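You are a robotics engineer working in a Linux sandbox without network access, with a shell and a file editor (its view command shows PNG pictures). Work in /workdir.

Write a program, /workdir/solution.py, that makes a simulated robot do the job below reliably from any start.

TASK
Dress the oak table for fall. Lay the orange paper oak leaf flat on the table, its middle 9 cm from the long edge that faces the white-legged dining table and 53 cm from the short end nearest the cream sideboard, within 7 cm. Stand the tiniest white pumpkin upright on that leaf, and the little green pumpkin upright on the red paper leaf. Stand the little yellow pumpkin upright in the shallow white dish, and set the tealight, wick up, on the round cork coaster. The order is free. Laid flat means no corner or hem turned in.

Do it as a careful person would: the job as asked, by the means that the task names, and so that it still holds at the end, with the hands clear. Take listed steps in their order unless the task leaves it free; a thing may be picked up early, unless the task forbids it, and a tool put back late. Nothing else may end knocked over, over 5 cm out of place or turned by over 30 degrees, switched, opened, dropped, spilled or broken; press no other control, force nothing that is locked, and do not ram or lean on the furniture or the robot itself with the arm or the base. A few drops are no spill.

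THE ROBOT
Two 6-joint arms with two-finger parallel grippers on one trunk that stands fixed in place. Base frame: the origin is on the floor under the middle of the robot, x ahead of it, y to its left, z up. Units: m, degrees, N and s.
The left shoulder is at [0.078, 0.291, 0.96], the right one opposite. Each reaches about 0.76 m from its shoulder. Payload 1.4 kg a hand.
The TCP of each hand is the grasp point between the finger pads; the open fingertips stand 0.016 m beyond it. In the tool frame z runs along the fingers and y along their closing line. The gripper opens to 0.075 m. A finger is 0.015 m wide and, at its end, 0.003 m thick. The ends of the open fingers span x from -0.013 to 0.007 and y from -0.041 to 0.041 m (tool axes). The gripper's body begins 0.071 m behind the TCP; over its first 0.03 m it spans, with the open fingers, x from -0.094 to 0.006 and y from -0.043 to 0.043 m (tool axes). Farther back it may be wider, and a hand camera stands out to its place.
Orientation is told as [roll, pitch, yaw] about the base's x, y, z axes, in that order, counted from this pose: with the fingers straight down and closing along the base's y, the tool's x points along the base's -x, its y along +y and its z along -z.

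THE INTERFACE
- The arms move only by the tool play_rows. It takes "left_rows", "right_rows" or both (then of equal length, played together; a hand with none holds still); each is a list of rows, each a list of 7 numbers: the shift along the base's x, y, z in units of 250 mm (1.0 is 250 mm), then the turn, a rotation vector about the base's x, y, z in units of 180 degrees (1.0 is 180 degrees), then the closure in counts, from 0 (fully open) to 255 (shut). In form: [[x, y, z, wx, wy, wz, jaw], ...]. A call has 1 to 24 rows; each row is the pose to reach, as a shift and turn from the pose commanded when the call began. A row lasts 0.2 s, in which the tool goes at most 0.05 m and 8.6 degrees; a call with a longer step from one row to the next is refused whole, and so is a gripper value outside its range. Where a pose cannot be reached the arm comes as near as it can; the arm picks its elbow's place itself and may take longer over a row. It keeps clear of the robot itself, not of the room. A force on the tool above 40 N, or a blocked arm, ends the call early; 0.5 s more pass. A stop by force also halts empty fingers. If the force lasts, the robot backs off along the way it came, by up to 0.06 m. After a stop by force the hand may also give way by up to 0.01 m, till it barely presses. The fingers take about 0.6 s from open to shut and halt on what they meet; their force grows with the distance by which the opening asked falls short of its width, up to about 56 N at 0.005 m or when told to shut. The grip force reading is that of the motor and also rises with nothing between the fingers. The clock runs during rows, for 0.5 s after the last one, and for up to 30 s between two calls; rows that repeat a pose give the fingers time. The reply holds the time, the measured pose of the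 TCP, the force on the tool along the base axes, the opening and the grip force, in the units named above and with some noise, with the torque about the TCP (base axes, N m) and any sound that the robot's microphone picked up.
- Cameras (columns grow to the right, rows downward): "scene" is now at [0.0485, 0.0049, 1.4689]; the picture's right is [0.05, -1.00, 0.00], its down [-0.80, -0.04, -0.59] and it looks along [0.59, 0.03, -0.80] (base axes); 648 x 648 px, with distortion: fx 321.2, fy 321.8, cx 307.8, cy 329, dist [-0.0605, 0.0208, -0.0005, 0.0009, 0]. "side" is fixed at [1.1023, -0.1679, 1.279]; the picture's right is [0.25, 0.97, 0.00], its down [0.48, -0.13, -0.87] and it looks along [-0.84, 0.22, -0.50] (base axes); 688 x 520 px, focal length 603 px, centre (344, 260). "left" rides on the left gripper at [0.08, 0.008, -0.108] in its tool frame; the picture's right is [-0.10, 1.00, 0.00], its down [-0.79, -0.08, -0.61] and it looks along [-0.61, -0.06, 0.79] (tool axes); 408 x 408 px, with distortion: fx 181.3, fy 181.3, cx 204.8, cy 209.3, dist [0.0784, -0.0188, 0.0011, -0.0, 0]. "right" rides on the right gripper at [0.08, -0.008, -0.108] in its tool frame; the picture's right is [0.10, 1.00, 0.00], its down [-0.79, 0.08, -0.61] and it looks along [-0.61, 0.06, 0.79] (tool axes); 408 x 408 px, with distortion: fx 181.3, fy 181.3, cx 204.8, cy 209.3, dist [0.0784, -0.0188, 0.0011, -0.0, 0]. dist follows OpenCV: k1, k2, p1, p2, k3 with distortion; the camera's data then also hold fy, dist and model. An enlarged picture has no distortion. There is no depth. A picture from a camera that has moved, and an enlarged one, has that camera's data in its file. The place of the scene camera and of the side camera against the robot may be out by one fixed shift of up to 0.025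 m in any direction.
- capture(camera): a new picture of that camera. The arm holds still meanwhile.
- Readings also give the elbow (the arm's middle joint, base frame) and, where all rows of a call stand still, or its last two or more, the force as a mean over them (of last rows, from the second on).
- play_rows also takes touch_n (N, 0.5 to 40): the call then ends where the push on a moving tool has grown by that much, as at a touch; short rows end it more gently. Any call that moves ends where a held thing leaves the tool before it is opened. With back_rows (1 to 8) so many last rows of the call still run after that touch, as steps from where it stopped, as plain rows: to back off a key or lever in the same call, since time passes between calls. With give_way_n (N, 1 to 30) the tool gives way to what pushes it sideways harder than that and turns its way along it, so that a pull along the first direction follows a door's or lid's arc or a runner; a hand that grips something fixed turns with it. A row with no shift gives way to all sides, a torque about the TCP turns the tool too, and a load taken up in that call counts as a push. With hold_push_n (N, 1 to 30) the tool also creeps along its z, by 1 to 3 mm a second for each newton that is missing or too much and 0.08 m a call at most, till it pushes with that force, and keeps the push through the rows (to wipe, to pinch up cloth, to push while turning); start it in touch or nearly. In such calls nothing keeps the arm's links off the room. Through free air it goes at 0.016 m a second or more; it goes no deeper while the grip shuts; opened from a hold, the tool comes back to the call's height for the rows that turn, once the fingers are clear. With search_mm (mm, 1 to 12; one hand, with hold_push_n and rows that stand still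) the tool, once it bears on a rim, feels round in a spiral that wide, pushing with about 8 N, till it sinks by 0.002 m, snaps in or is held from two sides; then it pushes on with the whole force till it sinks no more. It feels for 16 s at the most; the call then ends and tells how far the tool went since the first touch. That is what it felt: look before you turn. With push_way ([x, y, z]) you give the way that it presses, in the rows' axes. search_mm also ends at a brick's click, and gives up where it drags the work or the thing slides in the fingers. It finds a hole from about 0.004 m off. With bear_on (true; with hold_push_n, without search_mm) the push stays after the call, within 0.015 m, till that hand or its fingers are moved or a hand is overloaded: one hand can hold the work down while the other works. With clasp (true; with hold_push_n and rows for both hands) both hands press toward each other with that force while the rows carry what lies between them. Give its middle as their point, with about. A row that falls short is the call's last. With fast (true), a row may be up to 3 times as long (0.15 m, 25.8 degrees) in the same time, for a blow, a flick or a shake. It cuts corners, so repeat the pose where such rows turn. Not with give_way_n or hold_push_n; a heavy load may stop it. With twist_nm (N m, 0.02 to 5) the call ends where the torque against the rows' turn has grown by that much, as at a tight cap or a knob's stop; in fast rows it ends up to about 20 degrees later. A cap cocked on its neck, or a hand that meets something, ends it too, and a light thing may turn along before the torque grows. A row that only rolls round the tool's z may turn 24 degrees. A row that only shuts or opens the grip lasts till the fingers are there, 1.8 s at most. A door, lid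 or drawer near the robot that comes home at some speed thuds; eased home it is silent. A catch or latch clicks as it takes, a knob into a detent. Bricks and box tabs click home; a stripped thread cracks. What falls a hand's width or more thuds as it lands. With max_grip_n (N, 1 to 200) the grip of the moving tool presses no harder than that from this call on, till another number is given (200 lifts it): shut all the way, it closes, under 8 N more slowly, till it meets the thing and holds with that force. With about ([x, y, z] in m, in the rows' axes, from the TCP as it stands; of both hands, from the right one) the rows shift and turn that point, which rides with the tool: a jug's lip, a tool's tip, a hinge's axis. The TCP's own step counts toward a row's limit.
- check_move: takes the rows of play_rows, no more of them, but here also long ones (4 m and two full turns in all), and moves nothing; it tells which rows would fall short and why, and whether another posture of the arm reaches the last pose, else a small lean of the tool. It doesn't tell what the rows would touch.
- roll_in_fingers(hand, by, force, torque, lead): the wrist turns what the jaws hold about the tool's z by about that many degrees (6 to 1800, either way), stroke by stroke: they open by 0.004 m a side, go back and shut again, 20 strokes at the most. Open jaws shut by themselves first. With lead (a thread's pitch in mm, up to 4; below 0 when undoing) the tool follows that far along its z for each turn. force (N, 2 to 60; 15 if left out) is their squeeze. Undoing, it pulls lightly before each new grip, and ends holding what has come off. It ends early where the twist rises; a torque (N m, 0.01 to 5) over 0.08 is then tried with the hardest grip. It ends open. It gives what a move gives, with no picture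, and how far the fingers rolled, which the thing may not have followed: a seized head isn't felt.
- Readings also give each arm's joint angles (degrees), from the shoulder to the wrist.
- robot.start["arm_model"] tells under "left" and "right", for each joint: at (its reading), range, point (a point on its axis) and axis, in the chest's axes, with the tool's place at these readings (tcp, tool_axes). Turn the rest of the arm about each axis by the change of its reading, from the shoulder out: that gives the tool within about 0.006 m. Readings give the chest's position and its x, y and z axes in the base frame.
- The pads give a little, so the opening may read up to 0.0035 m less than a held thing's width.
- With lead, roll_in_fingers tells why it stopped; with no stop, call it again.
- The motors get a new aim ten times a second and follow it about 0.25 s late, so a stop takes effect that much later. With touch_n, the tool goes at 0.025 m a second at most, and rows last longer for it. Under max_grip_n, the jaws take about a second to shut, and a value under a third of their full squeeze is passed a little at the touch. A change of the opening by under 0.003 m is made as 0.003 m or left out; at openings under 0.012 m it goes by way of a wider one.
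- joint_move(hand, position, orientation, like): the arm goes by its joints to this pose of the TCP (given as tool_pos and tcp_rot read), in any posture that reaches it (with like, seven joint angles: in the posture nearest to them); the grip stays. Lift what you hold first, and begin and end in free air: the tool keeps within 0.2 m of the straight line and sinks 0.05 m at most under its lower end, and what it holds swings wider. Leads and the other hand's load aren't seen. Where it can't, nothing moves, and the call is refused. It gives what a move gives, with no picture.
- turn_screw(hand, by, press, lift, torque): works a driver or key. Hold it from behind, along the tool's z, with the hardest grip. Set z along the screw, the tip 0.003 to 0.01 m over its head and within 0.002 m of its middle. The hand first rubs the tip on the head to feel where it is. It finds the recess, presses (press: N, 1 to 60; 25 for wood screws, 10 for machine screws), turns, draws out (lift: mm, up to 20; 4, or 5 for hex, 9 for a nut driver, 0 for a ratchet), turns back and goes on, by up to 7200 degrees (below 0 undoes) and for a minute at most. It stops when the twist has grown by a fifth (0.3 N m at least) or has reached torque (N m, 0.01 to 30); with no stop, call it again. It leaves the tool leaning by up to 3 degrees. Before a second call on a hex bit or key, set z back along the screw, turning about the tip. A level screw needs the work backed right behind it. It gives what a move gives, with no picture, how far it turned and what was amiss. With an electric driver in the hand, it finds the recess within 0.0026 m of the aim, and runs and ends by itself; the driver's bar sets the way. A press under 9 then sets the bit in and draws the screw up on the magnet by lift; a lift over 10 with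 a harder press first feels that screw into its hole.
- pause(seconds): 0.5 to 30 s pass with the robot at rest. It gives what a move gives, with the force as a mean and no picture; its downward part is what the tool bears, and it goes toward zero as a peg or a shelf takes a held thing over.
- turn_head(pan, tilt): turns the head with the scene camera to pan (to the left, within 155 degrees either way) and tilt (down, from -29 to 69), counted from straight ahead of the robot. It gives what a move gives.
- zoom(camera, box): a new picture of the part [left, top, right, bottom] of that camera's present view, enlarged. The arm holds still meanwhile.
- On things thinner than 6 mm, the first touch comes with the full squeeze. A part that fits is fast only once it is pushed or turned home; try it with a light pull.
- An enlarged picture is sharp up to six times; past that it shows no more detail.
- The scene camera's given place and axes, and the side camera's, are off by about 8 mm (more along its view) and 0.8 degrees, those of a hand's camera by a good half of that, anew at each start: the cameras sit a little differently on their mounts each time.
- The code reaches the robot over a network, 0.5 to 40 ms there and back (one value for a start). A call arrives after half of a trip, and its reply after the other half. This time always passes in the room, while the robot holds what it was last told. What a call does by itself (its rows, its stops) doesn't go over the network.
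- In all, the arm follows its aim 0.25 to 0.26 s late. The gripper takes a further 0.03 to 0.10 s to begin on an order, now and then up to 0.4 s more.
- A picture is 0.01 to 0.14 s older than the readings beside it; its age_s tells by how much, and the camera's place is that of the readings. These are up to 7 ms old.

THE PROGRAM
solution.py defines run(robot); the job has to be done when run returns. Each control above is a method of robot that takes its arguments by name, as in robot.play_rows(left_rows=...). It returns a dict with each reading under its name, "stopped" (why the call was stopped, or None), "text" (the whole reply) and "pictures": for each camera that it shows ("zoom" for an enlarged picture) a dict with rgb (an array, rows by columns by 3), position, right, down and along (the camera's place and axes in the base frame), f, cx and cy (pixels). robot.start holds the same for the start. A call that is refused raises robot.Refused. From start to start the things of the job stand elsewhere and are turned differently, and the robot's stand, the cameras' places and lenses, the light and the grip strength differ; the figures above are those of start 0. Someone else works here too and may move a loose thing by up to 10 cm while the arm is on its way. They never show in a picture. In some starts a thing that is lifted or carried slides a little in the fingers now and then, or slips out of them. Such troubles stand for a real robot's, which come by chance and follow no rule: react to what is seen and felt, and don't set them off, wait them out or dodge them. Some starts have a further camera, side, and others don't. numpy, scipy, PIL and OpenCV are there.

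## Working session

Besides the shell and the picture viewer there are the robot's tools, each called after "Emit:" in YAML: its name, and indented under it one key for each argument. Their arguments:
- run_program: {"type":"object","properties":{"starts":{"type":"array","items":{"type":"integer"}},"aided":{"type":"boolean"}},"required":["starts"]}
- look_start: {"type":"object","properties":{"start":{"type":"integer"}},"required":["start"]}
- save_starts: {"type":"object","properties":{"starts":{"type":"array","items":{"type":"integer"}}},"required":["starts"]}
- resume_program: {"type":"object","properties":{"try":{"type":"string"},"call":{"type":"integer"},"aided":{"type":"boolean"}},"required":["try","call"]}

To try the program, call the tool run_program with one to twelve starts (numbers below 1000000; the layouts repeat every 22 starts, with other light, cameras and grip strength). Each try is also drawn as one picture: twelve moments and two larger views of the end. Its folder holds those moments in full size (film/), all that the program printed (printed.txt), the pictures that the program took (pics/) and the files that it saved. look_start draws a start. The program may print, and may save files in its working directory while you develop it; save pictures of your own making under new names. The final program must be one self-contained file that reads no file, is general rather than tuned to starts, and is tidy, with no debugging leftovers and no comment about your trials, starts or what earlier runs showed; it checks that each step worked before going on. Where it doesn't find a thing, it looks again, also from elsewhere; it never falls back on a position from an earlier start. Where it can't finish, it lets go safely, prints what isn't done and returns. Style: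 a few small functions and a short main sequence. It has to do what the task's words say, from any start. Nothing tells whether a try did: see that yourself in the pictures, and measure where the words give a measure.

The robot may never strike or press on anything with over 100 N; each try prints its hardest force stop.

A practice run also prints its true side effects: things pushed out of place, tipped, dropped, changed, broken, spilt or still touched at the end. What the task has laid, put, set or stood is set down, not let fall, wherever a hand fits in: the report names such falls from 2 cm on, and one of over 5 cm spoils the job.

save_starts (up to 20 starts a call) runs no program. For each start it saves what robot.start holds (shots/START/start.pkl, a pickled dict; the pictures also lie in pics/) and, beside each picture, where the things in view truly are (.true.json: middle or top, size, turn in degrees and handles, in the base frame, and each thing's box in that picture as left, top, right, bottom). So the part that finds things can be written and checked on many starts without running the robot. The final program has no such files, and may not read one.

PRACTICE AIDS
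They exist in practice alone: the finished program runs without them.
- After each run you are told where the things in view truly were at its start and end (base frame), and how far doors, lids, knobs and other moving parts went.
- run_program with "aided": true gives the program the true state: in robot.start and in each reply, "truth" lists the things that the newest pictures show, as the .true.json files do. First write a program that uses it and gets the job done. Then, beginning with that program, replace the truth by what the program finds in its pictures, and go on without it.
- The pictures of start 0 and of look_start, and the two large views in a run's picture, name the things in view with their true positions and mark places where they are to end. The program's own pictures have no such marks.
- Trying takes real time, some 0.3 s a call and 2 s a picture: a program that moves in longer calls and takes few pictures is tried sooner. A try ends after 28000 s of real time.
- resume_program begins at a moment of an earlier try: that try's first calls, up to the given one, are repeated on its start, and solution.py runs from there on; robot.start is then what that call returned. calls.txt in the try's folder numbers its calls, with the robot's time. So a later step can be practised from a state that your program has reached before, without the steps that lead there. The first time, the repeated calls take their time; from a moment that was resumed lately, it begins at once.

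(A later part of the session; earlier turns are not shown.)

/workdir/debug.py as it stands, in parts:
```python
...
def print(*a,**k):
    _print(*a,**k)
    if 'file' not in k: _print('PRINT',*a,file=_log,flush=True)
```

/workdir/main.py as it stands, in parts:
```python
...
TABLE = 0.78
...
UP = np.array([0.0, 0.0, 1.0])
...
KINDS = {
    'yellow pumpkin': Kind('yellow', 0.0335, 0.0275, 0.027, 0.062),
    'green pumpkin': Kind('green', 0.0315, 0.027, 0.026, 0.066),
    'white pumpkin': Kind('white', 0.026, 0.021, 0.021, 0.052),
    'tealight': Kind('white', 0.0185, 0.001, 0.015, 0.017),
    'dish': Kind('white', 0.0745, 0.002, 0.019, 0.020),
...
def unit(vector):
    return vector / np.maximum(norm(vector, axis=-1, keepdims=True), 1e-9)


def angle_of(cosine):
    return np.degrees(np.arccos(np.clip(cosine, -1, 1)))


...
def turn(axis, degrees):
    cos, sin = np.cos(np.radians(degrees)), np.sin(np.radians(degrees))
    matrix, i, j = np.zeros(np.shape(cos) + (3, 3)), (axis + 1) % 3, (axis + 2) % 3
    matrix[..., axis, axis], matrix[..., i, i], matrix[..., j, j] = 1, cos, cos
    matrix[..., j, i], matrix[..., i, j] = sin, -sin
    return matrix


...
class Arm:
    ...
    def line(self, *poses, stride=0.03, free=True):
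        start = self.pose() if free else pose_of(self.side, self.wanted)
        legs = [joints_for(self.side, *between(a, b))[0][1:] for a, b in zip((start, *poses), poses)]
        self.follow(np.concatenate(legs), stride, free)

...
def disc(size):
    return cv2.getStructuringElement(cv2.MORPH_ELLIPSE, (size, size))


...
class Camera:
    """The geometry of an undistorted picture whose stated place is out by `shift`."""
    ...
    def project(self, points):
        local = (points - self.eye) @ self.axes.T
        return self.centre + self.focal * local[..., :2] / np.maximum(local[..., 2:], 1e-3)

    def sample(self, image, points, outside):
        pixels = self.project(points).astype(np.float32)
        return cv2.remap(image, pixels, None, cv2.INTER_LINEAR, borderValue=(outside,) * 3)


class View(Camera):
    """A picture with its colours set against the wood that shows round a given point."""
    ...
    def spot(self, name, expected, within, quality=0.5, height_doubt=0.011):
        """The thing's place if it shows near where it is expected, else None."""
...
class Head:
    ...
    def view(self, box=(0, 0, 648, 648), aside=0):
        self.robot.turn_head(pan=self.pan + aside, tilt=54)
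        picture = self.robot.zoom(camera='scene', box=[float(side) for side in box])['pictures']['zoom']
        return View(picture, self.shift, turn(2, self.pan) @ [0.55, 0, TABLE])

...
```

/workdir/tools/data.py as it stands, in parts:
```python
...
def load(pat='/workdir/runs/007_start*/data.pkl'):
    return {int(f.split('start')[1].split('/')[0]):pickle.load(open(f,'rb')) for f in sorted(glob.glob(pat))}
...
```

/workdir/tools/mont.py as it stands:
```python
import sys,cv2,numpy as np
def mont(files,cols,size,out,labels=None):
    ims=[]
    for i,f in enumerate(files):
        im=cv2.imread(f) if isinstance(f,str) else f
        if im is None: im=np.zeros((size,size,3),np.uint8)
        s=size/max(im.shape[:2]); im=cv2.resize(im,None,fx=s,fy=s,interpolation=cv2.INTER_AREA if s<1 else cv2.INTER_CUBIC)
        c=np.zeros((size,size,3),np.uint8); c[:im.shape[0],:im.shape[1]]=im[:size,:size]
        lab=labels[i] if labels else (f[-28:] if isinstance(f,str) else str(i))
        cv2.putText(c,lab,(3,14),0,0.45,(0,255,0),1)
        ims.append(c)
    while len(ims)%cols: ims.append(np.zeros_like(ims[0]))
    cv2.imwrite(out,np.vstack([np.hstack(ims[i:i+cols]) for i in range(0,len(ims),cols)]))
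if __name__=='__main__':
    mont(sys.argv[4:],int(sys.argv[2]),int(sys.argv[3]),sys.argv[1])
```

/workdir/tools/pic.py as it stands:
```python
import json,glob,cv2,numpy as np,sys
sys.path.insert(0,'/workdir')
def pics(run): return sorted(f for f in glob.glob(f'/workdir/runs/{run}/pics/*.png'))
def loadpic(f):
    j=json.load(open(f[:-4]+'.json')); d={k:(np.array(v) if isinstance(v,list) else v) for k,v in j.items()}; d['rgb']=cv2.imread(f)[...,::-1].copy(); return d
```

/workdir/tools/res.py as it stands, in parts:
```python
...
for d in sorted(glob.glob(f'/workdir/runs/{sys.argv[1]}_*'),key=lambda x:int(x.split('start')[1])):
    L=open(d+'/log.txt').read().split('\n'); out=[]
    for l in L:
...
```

```bash
cd /workdir/tools && cat > t20.py <<'E'
from pic import *; import main as M
from mont import mont
cases=[('014_start20',66,(.485,-.0156,.801)),('014_start3',95,(.542,-.028,.801)),('014_start6',150,(.5135,-.04,.801)),('015_start13',49,(.49,-.0375,.801)),('015_start17',49,(.411,-.077,.801)),('015_start11',47,(.45,-.1096,.801))]
ims=[];labs=[]
for run,n,T in cases:
    T=np.array(T); p=loadpic(f'/workdir/runs/{run}/pics/{n:03d}_zoom.png'); v=M.View(p,0,T)
    c=np.clip(v.project(T).astype(int),70,337); sl=np.s_[c[1]-70:c[1]+70,c[0]-70:c[0]+70]
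    ims.append(p['rgb'][sl][...,::-1].copy()); labs.append(run)
    for k,(lo,hi) in enumerate([(-.2,.2),(-.2,.2),(-1,.6)]):
        ims.append(cv2.applyColorMap(np.clip((v.tone[sl][...,k]-lo)/(hi-lo)*255,0,255).astype(np.uint8),cv2.COLORMAP_TURBO)); labs.append('abv'[k])
mont(ims,8,200,'/workdir/view/a.png',labs)
E
python3 t20.py
```

```text
Traceback (most recent call last):
  File "/workdir/tools/t20.py", line 6, in <module>
    T=np.array(T); p=loadpic(f'/workdir/runs/{run}/pics/{n:03d}_zoom.png'); v=M.View(p,0,T)
                     ~~~~~~~^^^^^^^^^^^^^^^^^^^^^^^^^^^^^^^^^^^^^^^^^^^^^^
  File "/workdir/tools/pic.py", line 5, in loadpic
    j=json.load(open(f[:-4]+'.json')); d={k:(np.array(v) if isinstance(v,list) else v) for k,v in j.items()}; d['rgb']=cv2.imread(f)[...,::-1].copy(); return d
                ~~~~^^^^^^^^^^^^^^^^
FileNotFoundError: [Errno 2] No such file or directory: '/workdir/runs/014_start20/pics/066_zoom.json'
```

View /workdir/view/a.png

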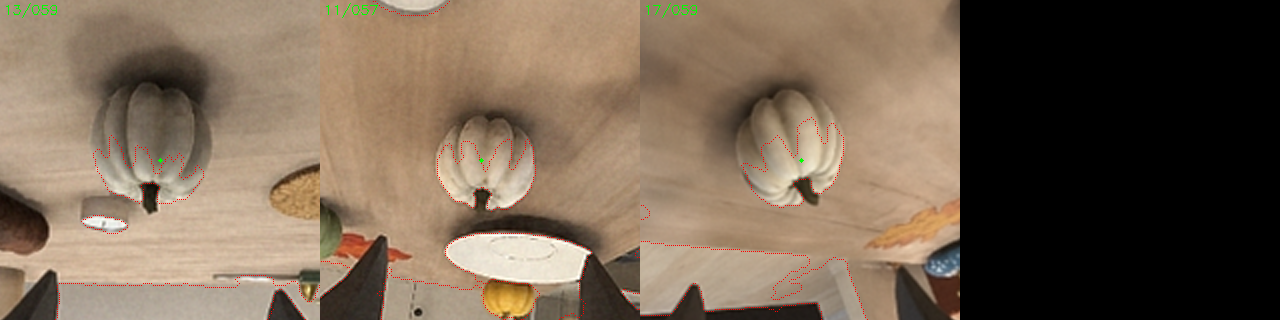

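```bash
cd /workdir/tools && cat > t20.py <<'E'
from pic import *; import main as M
from mont import mont
cases=[('014_start20',2,(.485,-.0156,.801)),('014_start3',1,(.542,-.028,.801)),('014_start6',2,(.5135,-.04,.801)),('015_start13',0,(.49,-.0375,.801)),('015_start17',0,(.411,-.077,.801)),('015_start11',0,(.45,-.1096,.801))]
first={'014_start20':62,'014_start3':93,'014_start6':146,'015_start13':49,'015_start17':49,'015_start11':47}
ims=[];labs=[]
for run,n,T in cases:
    T=np.array(T); L=[]
    for f in pics(run):
        if 'zoom' in f and int(f.split('/')[-1][:3])>=first[run]:
            p=loadpic(f)
            if p['position'][2]<1.05 and np.linalg.norm(p['position']-T)<0.25: L.append((f,p))
    f,p=L[n]; print(f); v=M.View(p,0,T)
    c=np.clip(v.project(T).astype(int),70,337); sl=np.s_[c[1]-70:c[1]+70,c[0]-70:c[0]+70]
    ims.append(p['rgb'][sl][...,::-1].copy()); labs.append(run)
    for k,(lo,hi) in enumerate([(-.2,.2),(-.2,.2),(-1,.6)]):
        ims.append(cv2.applyColorMap(np.clip((v.tone[sl][...,k]-lo)/(hi-lo)*255,0,255).astype(np.uint8),cv2.COLORMAP_TURBO)); labs.append('abv'[k])
mont(ims,8,200,'/workdir/view/a.png',labs)
E
python3 t20.py; head -30 ../runs/014_start20/calls.txt
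```

```text
/workdir/runs/014_start20/pics/081_zoom.png
/workdir/runs/014_start3/pics/116_zoom.png
/workdir/runs/014_start6/pics/179_zoom.png
/workdir/runs/015_start13/pics/059_zoom.png
/workdir/runs/015_start17/pics/059_zoom.png
/workdir/runs/015_start11/pics/057_zoom.png
1 5.4 s play_rows
2 7.0 s play_rows
3 7.7 s joint_move
4 7.7 s zoom
5 9.5 s play_rows
6 10.2 s joint_move
7 10.2 s zoom
8 12.0 s play_rows
9 12.7 s joint_move
10 12.8 s zoom
11 18.1 s play_rows
12 19.7 s play_rows
13 20.4 s joint_move
14 20.5 s zoom
15 22.2 s play_rows
16 23.0 s joint_move
17 23.0 s zoom
18 24.7 s play_rows
19 25.5 s joint_move
20 25.5 s zoom
21 26.6 s turn_head
22 26.6 s zoom
23 29.1 s turn_head
24 29.1 s zoom
25 30.2 s turn_head
26 30.2 s zoom
27 31.5 s turn_head
28 31.6 s zoom
29 34.0 s turn_head
30 34.0 s zoom
```

View /workdir/view/a.png

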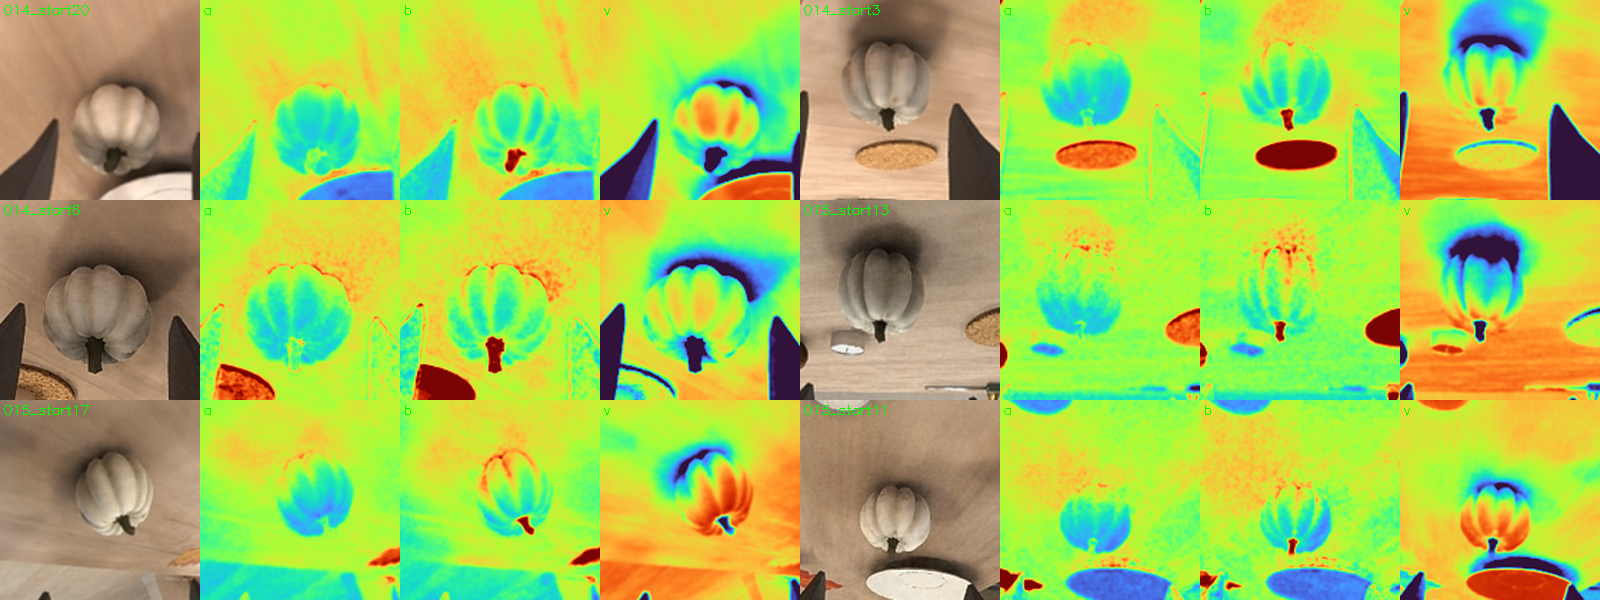

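```bash
cd /workdir/tools && cat > t21.py <<'E'
"""dense outline refinement for hand views: dataset + overlays"""
from pic import *; import main as M, re, pickle, os
from main import *
from mont import mont
np.set_printoptions(precision=1,suppress=True)
def dataset(colour='white'):
    out=[]
    for d in sorted(glob.glob('/workdir/runs/01[3-9]_*')+glob.glob('/workdir/runs/02*')):
        if not os.path.exists(d+'/log.txt'): continue
        L=open(d+'/log.txt').read().split('\n'); calls=[l.split() for l in open(d+'/calls.txt')]
        zooms=[int(c[0]) for c in calls if c[-1]=='zoom']; files=[f for f in pics(d.split('/')[-1]) if 'zoom' in f]
        if len(files)!=len(zooms): print('mismatch',d,len(files),len(zooms)); continue
        mounts=[np.array(eval('['+','.join(re.search(r'mount \[(.*)\]',l)[1].split())+']'))/1000 for l in L if ' mount' in l]
        T=None
        for l in L:
            if m:=re.search(r'STEP carry (\w+ pumpkin) (left|right) .*from \[(.*?)\]',l):
                T=np.array([float(x) for x in m[3].split()])/1000; T[2]=TABLE+KINDS[m[1]].level; side=m[2]; name=m[1]; k=0
            elif 'survey' in l: T=None
            elif T is not None and (m:=re.match(r'\[(\d+) .* spot '+colour+' pumpkin',l)):
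                p=loadpic(files[zooms.index(int(m[1]))]); out.append((d.split('/')[-1],k,name,p,T,side)); k+=1
    return out
def rim(view,kind,places,scale,n=36):
    stretch=np.array([1,1,kind.radius/kind.depth]); sight=(places.reshape(-1,3).mean(0)-view.eye)*stretch
    across=unit(np.cross(sight,UP)); up=unit(np.cross(across,sight)); ang=np.linspace(0,2*np.pi,n,endpoint=False)[:,None]
    ring=(np.cos(ang)*across+np.sin(ang)*up)/stretch*kind.radius/np.sqrt(1-(kind.radius/norm(sight))**2)
    return places[...,None,:]+scale*ring
def refine(view,kind,place,gap=0.06,cap=0.3,w=(4,2,1)):
    for size in (0.002,0.0007):
        along=unit(place-view.eye); across=unit(np.cross(along,UP)); up=np.cross(across,along)
        cand=place+np.mgrid[-7:8,-7:8,-7:8].reshape(3,-1).T*size@np.array([across,up,2*along])
        step=(view.sample(view.tone,rim(view,kind,cand,1+gap),0)-view.sample(view.tone,rim(view,kind,cand,1-gap),0))*w
        score=np.tanh(norm(step,axis=2)/cap).mean(1)
        place=cand[score.argmax()]
    return place,score.max()
if __name__=='__main__':
    D=dataset(sys.argv[1]); ims=[];labs=[]
    for run,k,name,p,T,side in D:
        v=View(p,0,T); kind=KINDS[name]; old=v.spot(name,T,.04,.3)
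        new,q=refine(v,kind,T if old is None else old)
        print(run,k,'old',None if old is None else (old-T)*1000,'new',(new-T)*1000,round(float(q),2))
        im=cv2.resize(p['rgb'][...,::-1],None,fx=2,fy=2,interpolation=cv2.INTER_CUBIC)
        for pl,col in ((old,(0,0,255)),(new,(255,0,0))):
            if pl is not None:
                for x in v.project(rim(v,kind,pl,1)): cv2.circle(im,tuple(int(t) for t in x*2+.5),1,col,-1)
        c=np.clip(v.project(new).astype(int),55,352)*2
        ims.append(im[c[1]-110:c[1]+110,c[0]-110:c[0]+110]); labs.append(run[1:3]+run[9:]+f'.{k} {q:.2f}')
    mont(ims[-63:],9,170,'/workdir/view/a.png',labs[-63:])
E
python3 t21.py white | tail -70
```

```text
013_start15 0 old [11.2  3.8  1.8] new [1.  7.5 7.7] 0.74
013_start15 1 old [10.3  7.8  2.7] new [4.3 9.9 5.3] 0.78
013_start15 2 old [10.8  8.9  2.4] new [ 4.7 11.1  4.7] 0.77
013_start19 0 old [ 9.2 11.  -7.2] new [-3.2 11.7  3.2] 0.81
013_start19 1 old [10.2 12.2 -5.1] new [ 0.2 12.7  1.8] 0.78
013_start19 2 old [12.4 11.9 -5.6] new [ 1.7 13.1  0.5] 0.76
013_start20 0 old [-0.5 30.6  5.8] new [-2.7 15.5 14.9] 0.86
013_start20 1 old None new [  4.9 -14.4  40. ] 0.43
013_start20 0 old [11.  26.7  5.9] new [-1.6 17.7 14.1] 0.76
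013_start20 1 old [ 9.1 23.9  6.5] new [ 0.5 18.7 10.3] 0.79
013_start20 2 old [10.5 23.   5.7] new [ 2.1 17.1  9.1] 0.75
013_start21 0 old [1.8 2.6 2.8] new [-4.8 -5.1 11.7] 0.86
013_start21 1 old [1.5 6.6 1.3] new [-6.5 -3.8 10.8] 0.8
013_start21 2 old [0.9 6.6 1.7] new [-6.6 -4.   9.3] 0.75
014_start10 0 old [ 6.8 10.  14.5] new [-2.5  7.5 19.5] 0.75
014_start10 1 old [ 5.1 10.8 13.1] new [-2.2  9.4 16.3] 0.77
014_start10 2 old [ 7.  11.2 12.6] new [-1.   9.6 14.7] 0.74
014_start12 0 old [ 4.  -4.  -4.1] new [-4.9  1.2  2.7] 0.75
014_start12 1 old [ 8.  -6.4 -4.7] new [-1.4 -1.3 -1.1] 0.75
014_start12 2 old [ 7.5 -5.  -3.9] new [-0.7 -0.6 -1.4] 0.78
014_start12 0 old [ 1.  -9.9 15.3] new [ 1.4 -9.7 15.8] 0.72
014_start12 1 old [ 2.9 -6.8 12.5] new [ 1.  -9.1 15.3] 0.68
014_start12 2 old [ 3.4 -4.1 11.2] new [-1.  -7.3 15.3] 0.68
014_start14 0 old [ 0.5 -4.1 12.6] new [ 0.5 -4.1 12.6] 0.79
014_start14 1 old [-0.1 -5.3 11.2] new [-1.1 -5.4 12.1] 0.79
014_start14 2 old [ 0.2 -5.4 10. ] new [-0.9 -4.8 10.9] 0.78
014_start19 0 old [ 0.3  7.7 -7.3] new [-11.8   8.5   3.5] 0.81
014_start19 1 old [-0.3  9.2 -5.1] new [-10.3   9.6   1.8] 0.76
014_start19 2 old [ 1.5  9.7 -4.5] new [-8.1 10.2  0.5] 0.76
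014_start2 0 old [-11.    6.   -0.4] new [-15.9  -0.2   7.2] 0.88
014_start2 1 old [-11.1   9.6  -0.2] new [-16.9   2.4   5.5] 0.87
014_start2 2 old [-8.2 13.4 -2.6] new [-16.    3.5   5.3] 0.84
014_start20 0 old [ 4.7 36.1 -1.2] new [-1.7 18.5 12.2] 0.85
014_start20 1 old [ 0.8 28.1  2.8] new [-1.8 20.6  8.4] 0.85
014_start20 2 old [ 3.4 34.  -5.1] new [-1.7 19.   5.2] 0.74
014_start3 0 old [ 11.5 -11.8 -15.1] new [ -6.6 -17.8  -0.2] 0.78
014_start3 1 old [ 15.   -0.6 -15.8] new [ -4.  -12.1  -2.8] 0.75
014_start3 2 old [ 7.9 -2.4 -8.8] new [-3.1 -7.4 -2.7] 0.79
014_start4 0 old [ -1.6  -0.2 -10.6] new [-14.4  -7.2  -2.8] 0.8
014_start4 1 old None new [ 15.1 -11.9   2.2] 0.47
014_start4 0 old [-4.4 -1.  -2.7] new [-15.1  10.4   5.4] 0.76
014_start4 1 old [  3.1 -13.6  -8.8] new [-14.3   7.6   3. ] 0.73
014_start4 2 old [-0.3 -6.6 -1.9] new [-13.3   7.2   1.7] 0.75
014_start6 0 old [16.2 12.  -1. ] new [-0.9 -1.6 16.8] 0.85
014_start6 1 old [11.4 11.5  0.1] new [-1.2 -0.4 12.6] 0.85
014_start6 2 old [16.1 13.4  1.5] new [-1.8 -3.  13.4] 0.84
014_start9 0 old [9.8 7.2 6.6] new [ 2.6  2.9 13.2] 0.74
014_start9 1 old [7.9 6.  6.4] new [ 1.9  2.7 10.7] 0.72
014_start9 2 old [4.8 4.4 7.2] new [ 0.8  2.  10.1] 0.73
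015_start1 0 old [-18.9  -6.7  -3.2] new [-28.4 -10.6   0.2] 0.81
015_start1 1 old [-34.1 -16.   -4.8] new [-44.2 -22.4  -2.5] 0.73
015_start1 0 old [ 0.5  5.  -3. ] new [ 1.1  4.1 -1.9] 0.86
015_start1 1 old [ 0.3  6.3 -3.3] new [ 1.3  6.1 -3.6] 0.8
015_start1 2 old [-0.2  7.  -3.6] new [-0.2  7.  -3.6] 0.81
015_start11 0 old None new [ 1.3  9.2 11. ] 0.82
015_start11 0 old [ 2.4 10.4  4.6] new [-0.3 -1.6 10.2] 0.81
015_start11 1 old None new [-1.7  1.3  7.2] 0.72
015_start13 0 old None new [-21.4  -6.5   7.1] 0.71
015_start13 0 old [ 12.9 -15.  -10.5] new [  8.4 -12.3 -25.3] 0.63
015_start17 0 old [-11.5 -33.4 -11.4] new [ 7.6 -3.3  2.5] 0.68
015_start17 0 old [ 9.6 20.9 10. ] new [ 1.1 11.2 14.3] 0.78
015_start17 1 old [11.5 30.9  5.6] new [-0.8 15.7 11.1] 0.75
015_start17 2 old [12.5 33.   4.9] new [-2.2 16.1  9.3] 0.74
```

View /workdir/view/a.png

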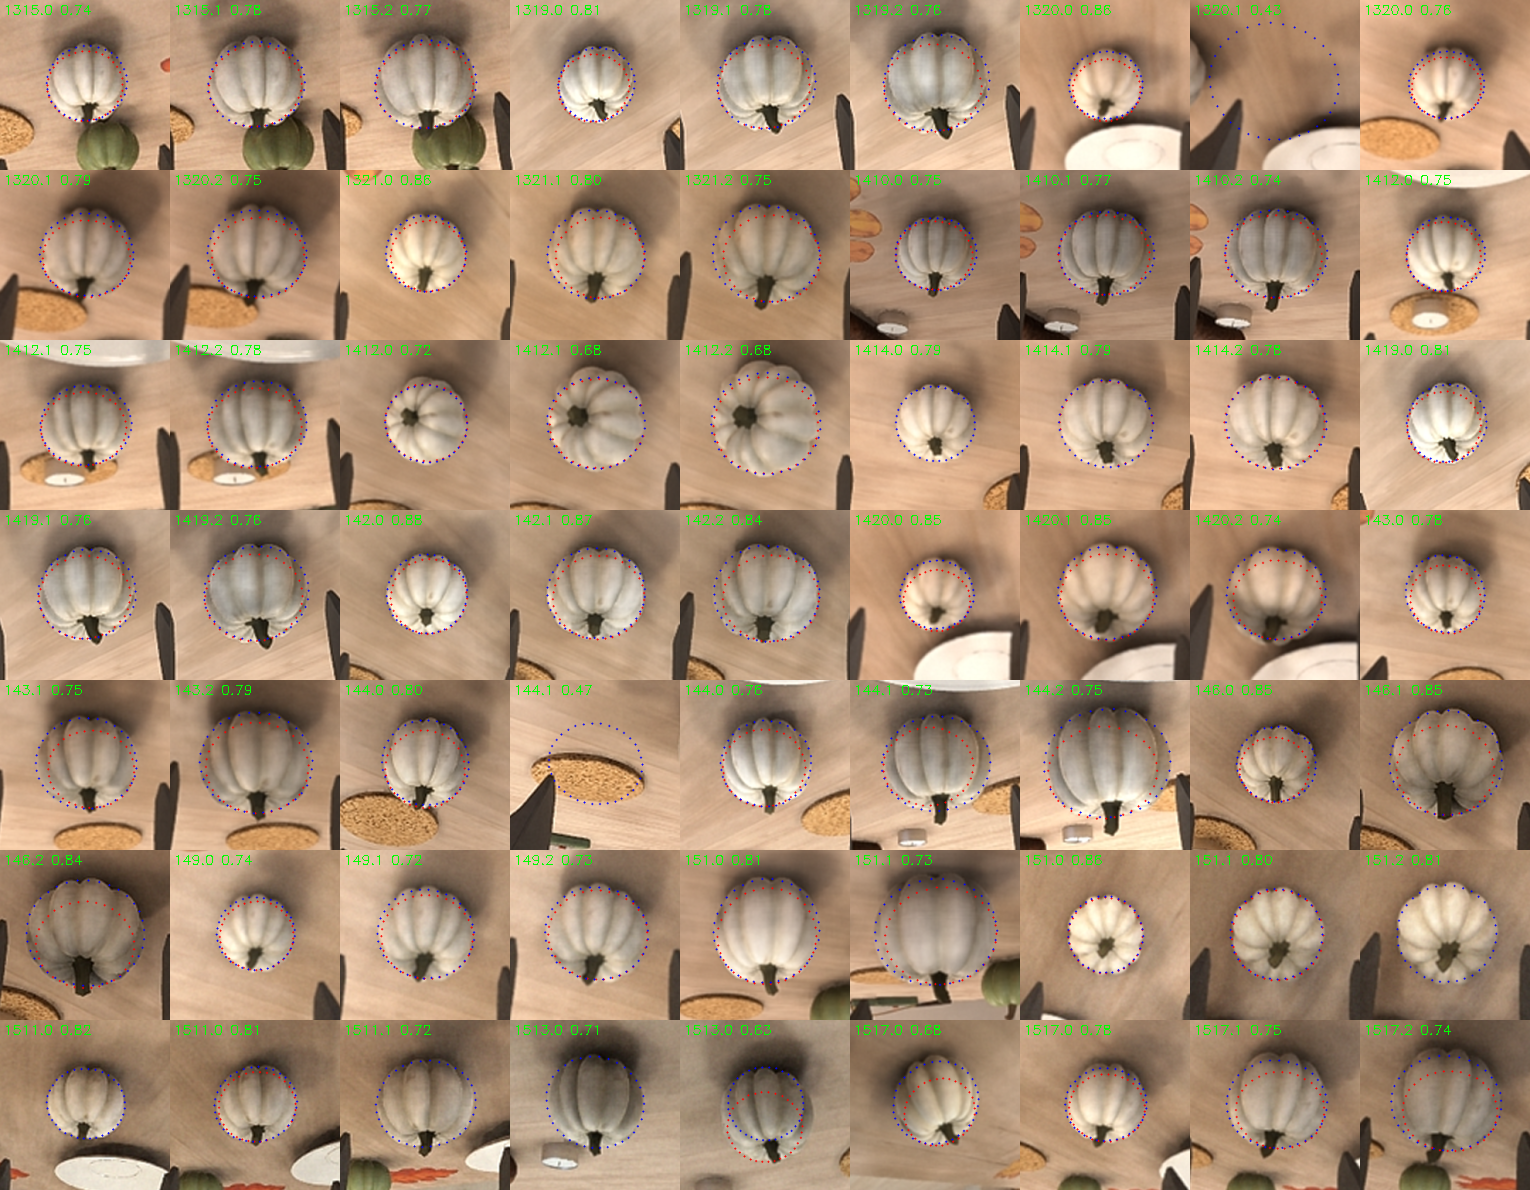

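```bash
cd /workdir/tools && python3 - <<'E'
import json,glob
for s in (0,1,2,3,22,23):
    for t in json.load(open(f'/workdir/shots/{s}/pics/000_scene.true.json')):
        if 'pumpkin' in t['name'] and ('little' in t['name'] or 'tiny' in t['name']): print(s,t['name'],t.get('size'),t.get('centre'))
E
cat > t22.py <<'E'
from t21 import *
for col,cands in (('white',[(.026,.021),(.027,.022),(.027,.023),(.028,.023)]),('yellow',[(.0335,.0275),(.0345,.028),(.035,.029)]),('green',[(.0315,.027),(.0325,.028),(.033,.029)])):
    D=dataset(col)
    V=[(View(p,0,T),run,k,name,T) for run,k,name,p,T,side in D]
    olds=[v.spot(name,T,.04,.3) for v,run,k,name,T in V]
    for c in [None]+cands:
        seq=[];qs=[]
        for (v,run,k,name,T),old in zip(V,olds):
            if k==0: seq.append([])
            if old is None: continue
            if c is None: new,q=old,1
            else:
                new,q=refine(v,KINDS[name]._replace(radius=c[0],depth=c[1]),v.eye+unit(old-v.eye)*norm(T-v.eye))
            if q>.6: seq[-1].append((new,unit(new-v.eye),norm(new-v.eye))); qs.append(q)
        d=np.array([[(s[-1][0]-s[0][0])@s[0][1], norm(np.cross(s[-1][0]-s[0][0],s[0][1])), (s[-1][0]-s[1][0])@s[0][1],s[0][2]-s[-1][2]] for s in seq if len(s)==3])*1000
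        print(col,c,len(d),'mean',d.mean(0),'sd',d.std(0),'q',np.round(np.percentile(qs,[0,10,50]),2).tolist())
E
python3 t22.py; grep -c "left the tool" ../runs/01[0-5]*/log.txt | grep -v ':0'
```

```text
white None 17 mean [ 1.5  4.   0.3 57.2] sd [4.1 2.1 4.6 9.3] q [1.0, 1.0, 1.0]
white (0.026, 0.021) 17 mean [ 3.4  3.5  0.9 55.6] sd [2.1 2.  1.3 7.2] q [0.62, 0.72, 0.77]
white (0.027, 0.022) 17 mean [ 0.7  3.4  0.  58.3] sd [2.3 2.  1.3 7.2] q [0.69, 0.72, 0.78]
white (0.027, 0.023) 17 mean [ 0.4  3.5 -0.4 58.6] sd [1.9 1.9 1.8 7.8] q [0.69, 0.74, 0.79]
white (0.028, 0.023) 17 mean [-1.5  3.6 -0.6 60.4] sd [2.2 2.  1.3 7.9] q [0.69, 0.73, 0.78]
yellow None 21 mean [ 1.   3.3  0.4 52.7] sd [1.9 1.7 0.8 4.2] q [1.0, 1.0, 1.0]
yellow (0.0335, 0.0275) 21 mean [-0.2  3.3  0.1 53.8] sd [2.2 1.8 1.3 4.5] q [0.89, 0.97, 0.99]
yellow (0.0345, 0.028) 21 mean [-1.9  3.5 -0.3 55.4] sd [2.2 2.1 1.4 4.9] q [0.89, 0.97, 0.99]
yellow (0.035, 0.029) 21 mean [-2.7  3.8 -0.6 56.1] sd [2.4 2.1 1.5 4.6] q [0.89, 0.97, 0.99]
green None 26 mean [ 3.3  4.4  1.1 50.6] sd [3.2 2.7 1.7 8.8] q [1.0, 1.0, 1.0]
green (0.0315, 0.027) 26 mean [ 4.2  3.8  1.9 50. ] sd [3.4 2.  3.2 8.8] q [0.88, 0.91, 0.95]
green (0.0325, 0.028) 26 mean [ 2.2  4.2  0.9 51.9] sd [3.1 2.2 2.9 8.5] q [0.87, 0.91, 0.95]
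green (0.033, 0.029) 26 mean [ 0.5  4.5  0.2 53.6] sd [3.6 2.1 2.9 8.5] q [0.87, 0.9, 0.95]
../runs/012_start10/log.txt:1
../runs/014_start12/log.txt:2Traceback (most recent call last):
  File "<stdin>", line 4, in <module>
TypeError: string indices must be integers, not 'str'
```

```bash
cd /workdir/tools && python3 - <<'E'
import json,glob
for s in (0,1,2,22):
    j=json.load(open(f'/workdir/shots/{s}/pics/000_scene.true.json'))
    j=j if isinstance(j,list) else next(v for v in j.values() if isinstance(v,list))
    for t in j:
        if 'pumpkin' in t['name'] and ('little' in t['name'] or 'tiny' in t['name']): print(s,t['name'],t.get('size'),t.get('centre'))
E
grep -h -B6 -A8 "left the tool" ../runs/012_start10/log.txt ../runs/014_start12/log.txt | cut -c1-190 | head -70
cat > t23.py <<'E'
from pic import *; import main as M, pickle
from main import *
from mont import mont
seen=set(); ims=[];labs=[]
for s in (1,11,13,17):
    for d in pickle.load(open(f'/workdir/runs/015_start{s}/data.pkl','rb')):
        key=(s,d['name'],d['true'][1],tuple(d['true'][0]))
        if key in seen: continue
        seen.add(key); v=Camera(d['pic'],d['shift']); c=np.clip(v.project(d['place']).astype(int),130,518)
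        ims.append(d['pic']['rgb'][c[1]-130:c[1]+130,c[0]-130:c[0]+130,::-1].copy()); labs.append(f"{s} {d['true'][1]}")
print(len(ims)); mont(ims,8,180,'/workdir/view/a.png',labs)
E
python3 t23.py
```

```text
0 tiny white pumpkin [0.052, 0.055, 0.052] [0.453, 0.013, 0.806]
0 little green pumpkin [0.066, 0.065, 0.066] [0.675, 0.156, 0.813]
0 little yellow pumpkin [0.07, 0.068, 0.062] [0.447, 0.357, 0.811]
1 tiny white pumpkin [0.052, 0.055, 0.052] [0.43, 0.045, 0.806]
1 little green pumpkin [0.066, 0.065, 0.066] [0.526, 0.158, 0.813]
1 little yellow pumpkin [0.07, 0.068, 0.062] [0.377, 0.367, 0.811]
2 tiny white pumpkin [0.052, 0.055, 0.052] [0.484, 0.018, 0.806]
2 little green pumpkin [0.066, 0.065, 0.066] [0.643, 0.174, 0.813]
2 little yellow pumpkin [0.07, 0.068, 0.062] [0.386, 0.342, 0.811]
22 tiny white pumpkin [0.052, 0.055, 0.052] [0.453, 0.013, 0.806]
22 little green pumpkin [0.066, 0.065, 0.066] [0.675, 0.156, 0.813]
22 little yellow pumpkin [0.07, 0.068, 0.062] [0.447, 0.357, 0.811]
[36 66s]    move z 844.5 err [-2.9  1.6 -2. ] dq [0.1, -0.18, 0.7, -0.02, -0.05, 0.11] F [-1.8, 1.2, 1.1] w 75.1
[37 66s]   spot green pumpkin (array([ 3.4, -1.5, -3.9]), 'dz -4.1', 'vs true', array([-4.,  2.])) q [1.0, 1.0, 1.0]
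[38 67s]    move z 830.7 err [-2.5  1.2 -1.7] dq [0.09, -0.08, 0.46, 0.12, -0.11, 0.0] F [-11.2, 4.8, -0.4] w 75.1
[39 67s]   spot green pumpkin (array([ 1.5, -0.7, -3.5]), 'dz -3.7', 'vs true', array([-3.,  1.])) q [1.0, 1.0, 1.0]
[40 68s]    move z 808.8 err [-1.1  1.  -0.1] dq [0.07, -0.03, 0.04, 0.3, 0.03, -0.1] F [-6.4, 2.8, 0.4] w 75.1
[42 71s]   fingers 0 w 61.8 6.4 fr [0.15, 0.7, 0.4, 0.47, 0.25, 0.28]
  STOPPED 43 stopped in row 5 (left hand): the held thing left the tool; the commanded pose is now the measured one | time: 72.6
left_tool_pos: [0.5557, 0.1642, 0.8483]
left_tcp_rot: [-0.1, -19.2, -14.4]
left_wrist_force: [2.4, -1.0, -1.3]
left_torque: [-0.01, -0.04, 0.06]
left_width: 0.0486
left_grip_force: 0.1
left_joint angles: [15.3, 51.5, 0.0, 60.1, 49.2, 90.2, 0.9]
left_elbow: [0.2791, 0.24, 1.124]
--
[142 224s]   spot white pumpkin (array([ 4. , -2.4, -0.4]), 'dz -3.8', 'vs true', array([-4.,  2.])) q [0.96]
[143 225s]    move z 819.4 err [-3.8  1.4 -2.8] dq [-0.0, -0.27, 0.96, -0.09, 0.05, -0.11] F [-6.7, 2.7, 0.0] w 74.8
[144 225s]   spot white pumpkin (array([-0.5,  1.3,  0.7]), 'dz -3.0', 'vs true', array([-5.,  3.])) q [0.96]
[145 227s]    move z 798.6 err [-0.9 -0.7 -2. ] dq [-0.07, 0.3, -0.2, 0.2, -0.11, 0.01] F [-2.0, 0.3, 0.6] w 74.8
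[147 230s]   fingers 0 w 51.2 7.7 fr [0.21, 0.89, 0.47, 0.53, 0.27, 0.35]
[148 231s]    move z 834.6 err [-3.   1.5 -4.2] dq [0.02, 0.15, 0.44, 0.21, 0.09, 0.01] F [-0.1, 0.3, -2.7] w 51.2
  STOPPED 149 stopped in row 7 (left hand): the held thing left the tool; the commanded pose is now the 
PRINT Trouble: the left arm stopped in row 7 (left hand): the held thing left the tool; the commanded pose is now the measured one
[151 237s]   fingers 0.075 w 74.5 0.1 fr [0.21, 0.93, 0.6, 0.47, 0.27, 0.35]
[153 247s]    move z 1064.9 err [ 0.4 -3.4  0.2] dq [0.58, -0.23, 0.04, 0.6, -0.54, 0.53] F [1.8, -0.3, -0.8] w 74.5
[158 251s] survey shift [-17.8  17.   -2. ] yel[-6. -2.] gre[-6.  2.] whi[2. 8.] tea[-4.  5.] dis[-4.  2.] coa[-5.  5.] oak[-3.  3.] red[-13.  -2.] MISSING [] off {'tea': 27, 'gre': 11, 'oak
[158 251s] STEP carry white pumpkin right room 23 tilt 20 roll 0 from [523.2  -6.9 804.5] to [ 472. -124.  780.]
[160 265s]    move z 885.4 err [ 0.4  1.2 -3.7] dq [0.12, 0.92, -0.89, 0.37, -0.11, 0.04] F [7.0, 5.5, 0.6] w 74.8
[161 265s]   spot white pumpkin (array([ 3.7, -4.6, 13.9]), 'dz 14.3', 'vs true', array([5., 3.])) q [0.96]
[162 266s]    move z 858.9 err [3.8 0.  2.8] dq [-0.1, 0.44, -1.4, 0.45, -0.33, -0.16] F [-12.0, -6.7, -0.9] w 74.8
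[163 266s]   spot white pumpkin (array([ 1.8,  3.1, -2.6]), 'dz 11.7', 'vs true', array([7., 6.])) q [0.96]
27
```

View /workdir/view/a.png

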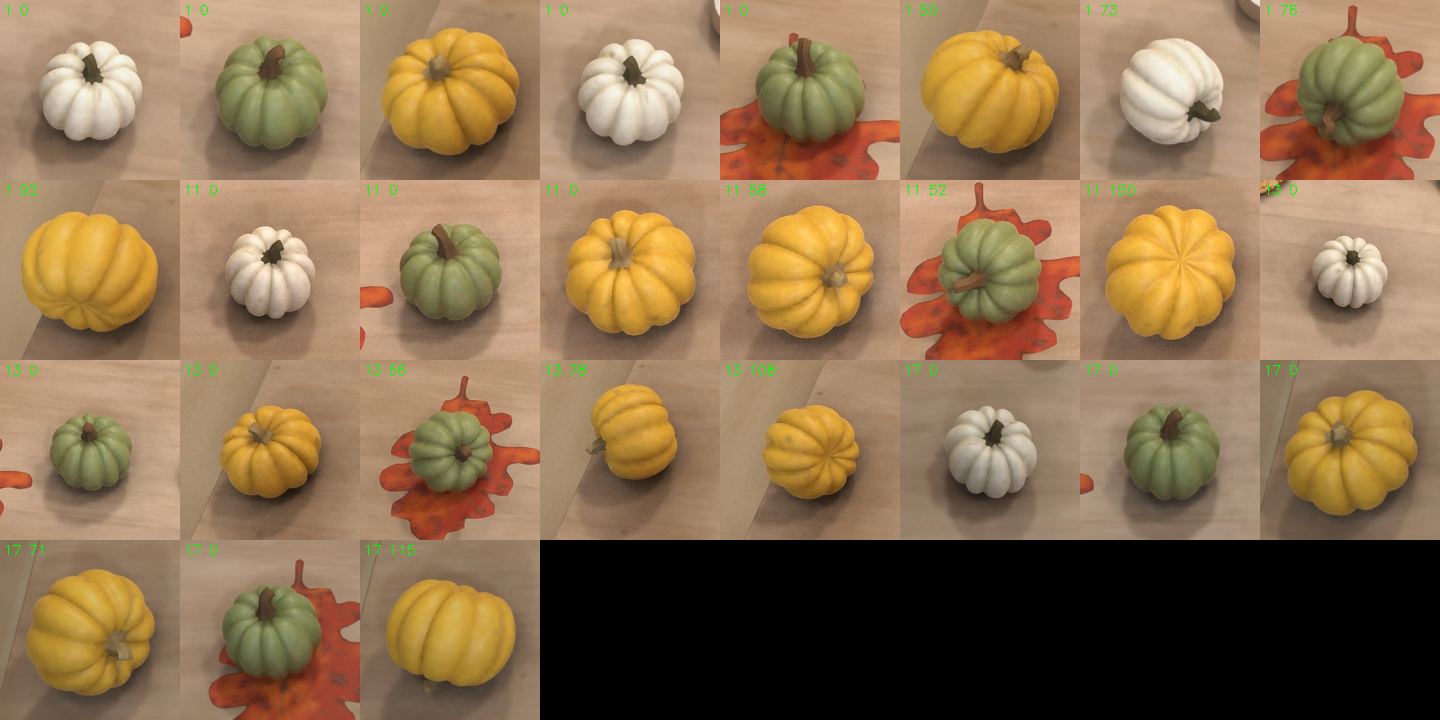

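```bash
cd /workdir/tools && cat > t24.py <<'E'
from t21 import *
import time
np.set_printoptions(precision=2,suppress=True)
def stem_of(view,kind,place,dimple=0.3):
    toward=unit(view.eye-place); size=view.focal*kind.radius/norm(view.eye-place)
    index=np.arange(1500)
    frames=turn(2,137.5*index)@turn(1,angle_of(1-index/1500))
    polar,around=np.meshgrid(np.arange(15,170,10),np.arange(0,360,5))
    normals=(turn(2,around)@turn(1,polar))[...,2].reshape(-1,3)
    skin=normals*[kind.radius,kind.radius,kind.depth]*0.95
    skin[:,2]*=1-dimple*normals[:,2]**8
    grey=view.tone[...,2]
    ribs=np.clip(cv2.GaussianBlur(grey,(0,0),size/30)-cv2.GaussianBlur(grey,(0,0),size/10),-0.08,0.08)
    shown=((toward@frames)@normals.T>0.4).reshape(-1,*polar.shape)
    along=(view.sample(ribs,place+skin@frames.transpose(0,2,1),0).reshape(shown.shape)*shown)
    score=(along.sum(2)**2/(shown.sum(2)+1)).sum(1)/shown.sum((1,2))
    axis=frames[score.argmax(),:,2]
    odd=norm((cv2.GaussianBlur(view.tone,(0,0),size/20)-cv2.GaussianBlur(view.tone,(0,0),size/5))*[2,2,1],axis=2)
    odd=cv2.dilate(odd,disc(int(size/4)))
    ends=place+np.array([1,-1])[:,None,None]*np.linspace(0.8*kind.depth,kind.height-kind.level-0.004,6)[:,None]*axis
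    o=view.sample(odd,ends,0).mean(1)
    return axis,axis@toward,o,score.max()/np.median(score)
KINDS['white pumpkin']=KINDS['white pumpkin']._replace(radius=.027,depth=.023)
seen=set(); ims=[];labs=[]
for s in (1,11,13,17):
    for d in pickle.load(open(f'/workdir/runs/015_start{s}/data.pkl','rb')):
        key=(s,d['name'],d['true'][1],tuple(d['true'][0]))
        if key in seen: continue
        seen.add(key); v=View(d['pic'],d['shift'],d['place']); kind=KINDS[d['name']]
        t=time.time(); p,q=refine(v,kind,d['place'])
        tr=d['true'][1]; exp=d['axis'] if tr>5 else UP
        res=[stem_of(v,kind,p,dm) for dm in (0.0,0.15,0.3)]
        a,c,o,sc=res[1]; sg=np.sign(a@exp)
        print(s,d['name'][:3],'q %.2f'%q,(p-d['place'])*1000//1,'true',tr,'est',[int(angle_of(r[0][2]*np.sign(r[0]@exp))) for r in res],'err',angle_of(abs(a@exp)).round(),'face',(sg*c).round(2),'odd right/wrong',o[::int(sg)],'peak %.1f'%sc)
        im=d['pic']['rgb'][...,::-1].copy()
        for x in v.project(rim(v,kind,p,1)): cv2.circle(im,tuple(int(t) for t in x+.5),1,(255,0,0),-1)
        cv2.line(im,*[tuple(int(t) for t in v.project(p+k*sg*a)) for k in (0.015,0.04)],(0,0,255),1)
        c=np.clip(v.project(d['place']).astype(int),130,518)
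        ims.append(im[c[1]-130:c[1]+130,c[0]-130:c[0]+130]); labs.append(f"{s} {d['true'][1]}")
mont(ims,8,180,'/workdir/view/a.png',labs)
E
python3 t24.py
```

```text
1 whi q 0.89 [ 11.   0. -20.] true 0 est [8, 4, 0] err 4.0 face 0.89 odd right/wrong [0.74 0.1 ] peak 2.6
1 gre q 0.98 [-4. -2.  4.] true 0 est [12, 8, 2] err 9.0 face 0.87 odd right/wrong [0.49 0.18] peak 3.8
1 yel q 1.00 [0. 0. 0.] true 0 est [7, 5, 0] err 6.0 face 0.86 odd right/wrong [0.65 0.28] peak 4.9
1 whi q 0.87 [ 12.  -1. -26.] true 0 est [6, 2, 3] err 2.0 face 0.89 odd right/wrong [0.74 0.14] peak 2.7
1 gre q 0.99 [-14.  -7.  15.] true 0 est [12, 10, 4] err 10.0 face 0.84 odd right/wrong [0.5  0.22] peak 3.8
1 yel q 0.86 [  7.   8. -16.] true 50 est [44, 48, 45] err 4.0 face 0.51 odd right/wrong [0.55 0.41] peak 4.2
1 whi q 0.90 [ 16.  -2. -32.] true 73 est [60, 67, 77] err 18.0 face 0.63 odd right/wrong [0.71 0.14] peak 3.3
1 gre q 0.99 [-11.  -6.  12.] true 76 est [78, 78, 82] err 3.0 face 0.7 odd right/wrong [0.32 0.29] peak 3.8
1 yel q 0.89 [ 5.  6. -9.] true 92 est [86, 84, 78] err 14.0 face -0.36 odd right/wrong [0.47 0.45] peak 5.0
11 whi q 0.82 [ 12.  -3. -21.] true 0 est [6, 6, 0] err 6.0 face 0.9 odd right/wrong [0.79 0.13] peak 2.9
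11 gre q 0.98 [-7. -2.  8.] true 0 est [8, 4, 0] err 4.0 face 0.82 odd right/wrong [0.45 0.15] peak 4.1
11 yel q 1.00 [-2. -2.  2.] true 0 est [10, 4, 2] err 4.0 face 0.9 odd right/wrong [0.61 0.39] peak 5.3
11 yel q 0.98 [-1. -2.  1.] true 58 est [48, 53, 56] err 16.0 face 0.89 odd right/wrong [0.61 0.33] peak 4.9
11 gre q 0.97 [-22.  -9.  29.] true 52 est [55, 56, 60] err 12.0 face 0.9 odd right/wrong [0.37 0.19] peak 5.2
11 yel q 0.99 [-3. -2.  4.] true 150 est [152, 150, 150] err 47.0 face -0.95 odd right/wrong [0.29 0.12] peak 6.7
13 whi q 0.87 [  7.  -1. -13.] true 0 est [6, 4, 0] err 4.0 face 0.87 odd right/wrong [0.85 0.17] peak 2.6
13 gre q 0.98 [-8. -4.  8.] true 0 est [10, 4, 2] err 4.0 face 0.8 odd right/wrong [0.49 0.16] peak 4.0
13 yel q 1.00 [-4. -4.  4.] true 0 est [11, 4, 2] err 4.0 face 0.83 odd right/wrong [0.61 0.18] peak 4.4
13 gre q 1.00 [-16. -10.  18.] true 56 est [52, 52, 55] err 6.0 face 0.94 odd right/wrong [0.59 0.22] peak 3.5
13 yel q 0.71 [ 24.  16. -26.] true 78 est [76, 77, 77] err 6.0 face 0.14 odd right/wrong [0.35 0.55] peak 3.2
13 yel q 0.99 [-8. -7. 11.] true 108 est [116, 113, 108] err 7.0 face -0.83 odd right/wrong [0.22 0.14] peak 5.0
17 whi q 0.84 [  4.  -2. -11.] true 0 est [4, 4, 4] err 4.0 face 0.91 odd right/wrong [0.84 0.14] peak 3.0
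17 gre q 0.98 [-4. -2.  4.] true 0 est [8, 6, 0] err 6.0 face 0.85 odd right/wrong [0.49 0.15] peak 3.9
17 yel q 1.00 [ 0.  0. -3.] true 0 est [9, 2, 0] err 3.0 face 0.89 odd right/wrong [0.65 0.31] peak 5.0
17 yel q 1.00 [-1. -1.  0.] true 71 est [62, 68, 74] err 10.0 face 0.75 odd right/wrong [0.57 0.19] peak 5.0
17 gre q 1.00 [ 2. -1. -4.] true 0 est [12, 8, 2] err 9.0 face 0.86 odd right/wrong [0.48 0.1 ] peak 3.9
17 yel q 0.81 [-1.  0. -3.] true 115 est [113, 110, 107] err 15.0 face -0.07 odd right/wrong [0.48 0.49] peak 3.8
```

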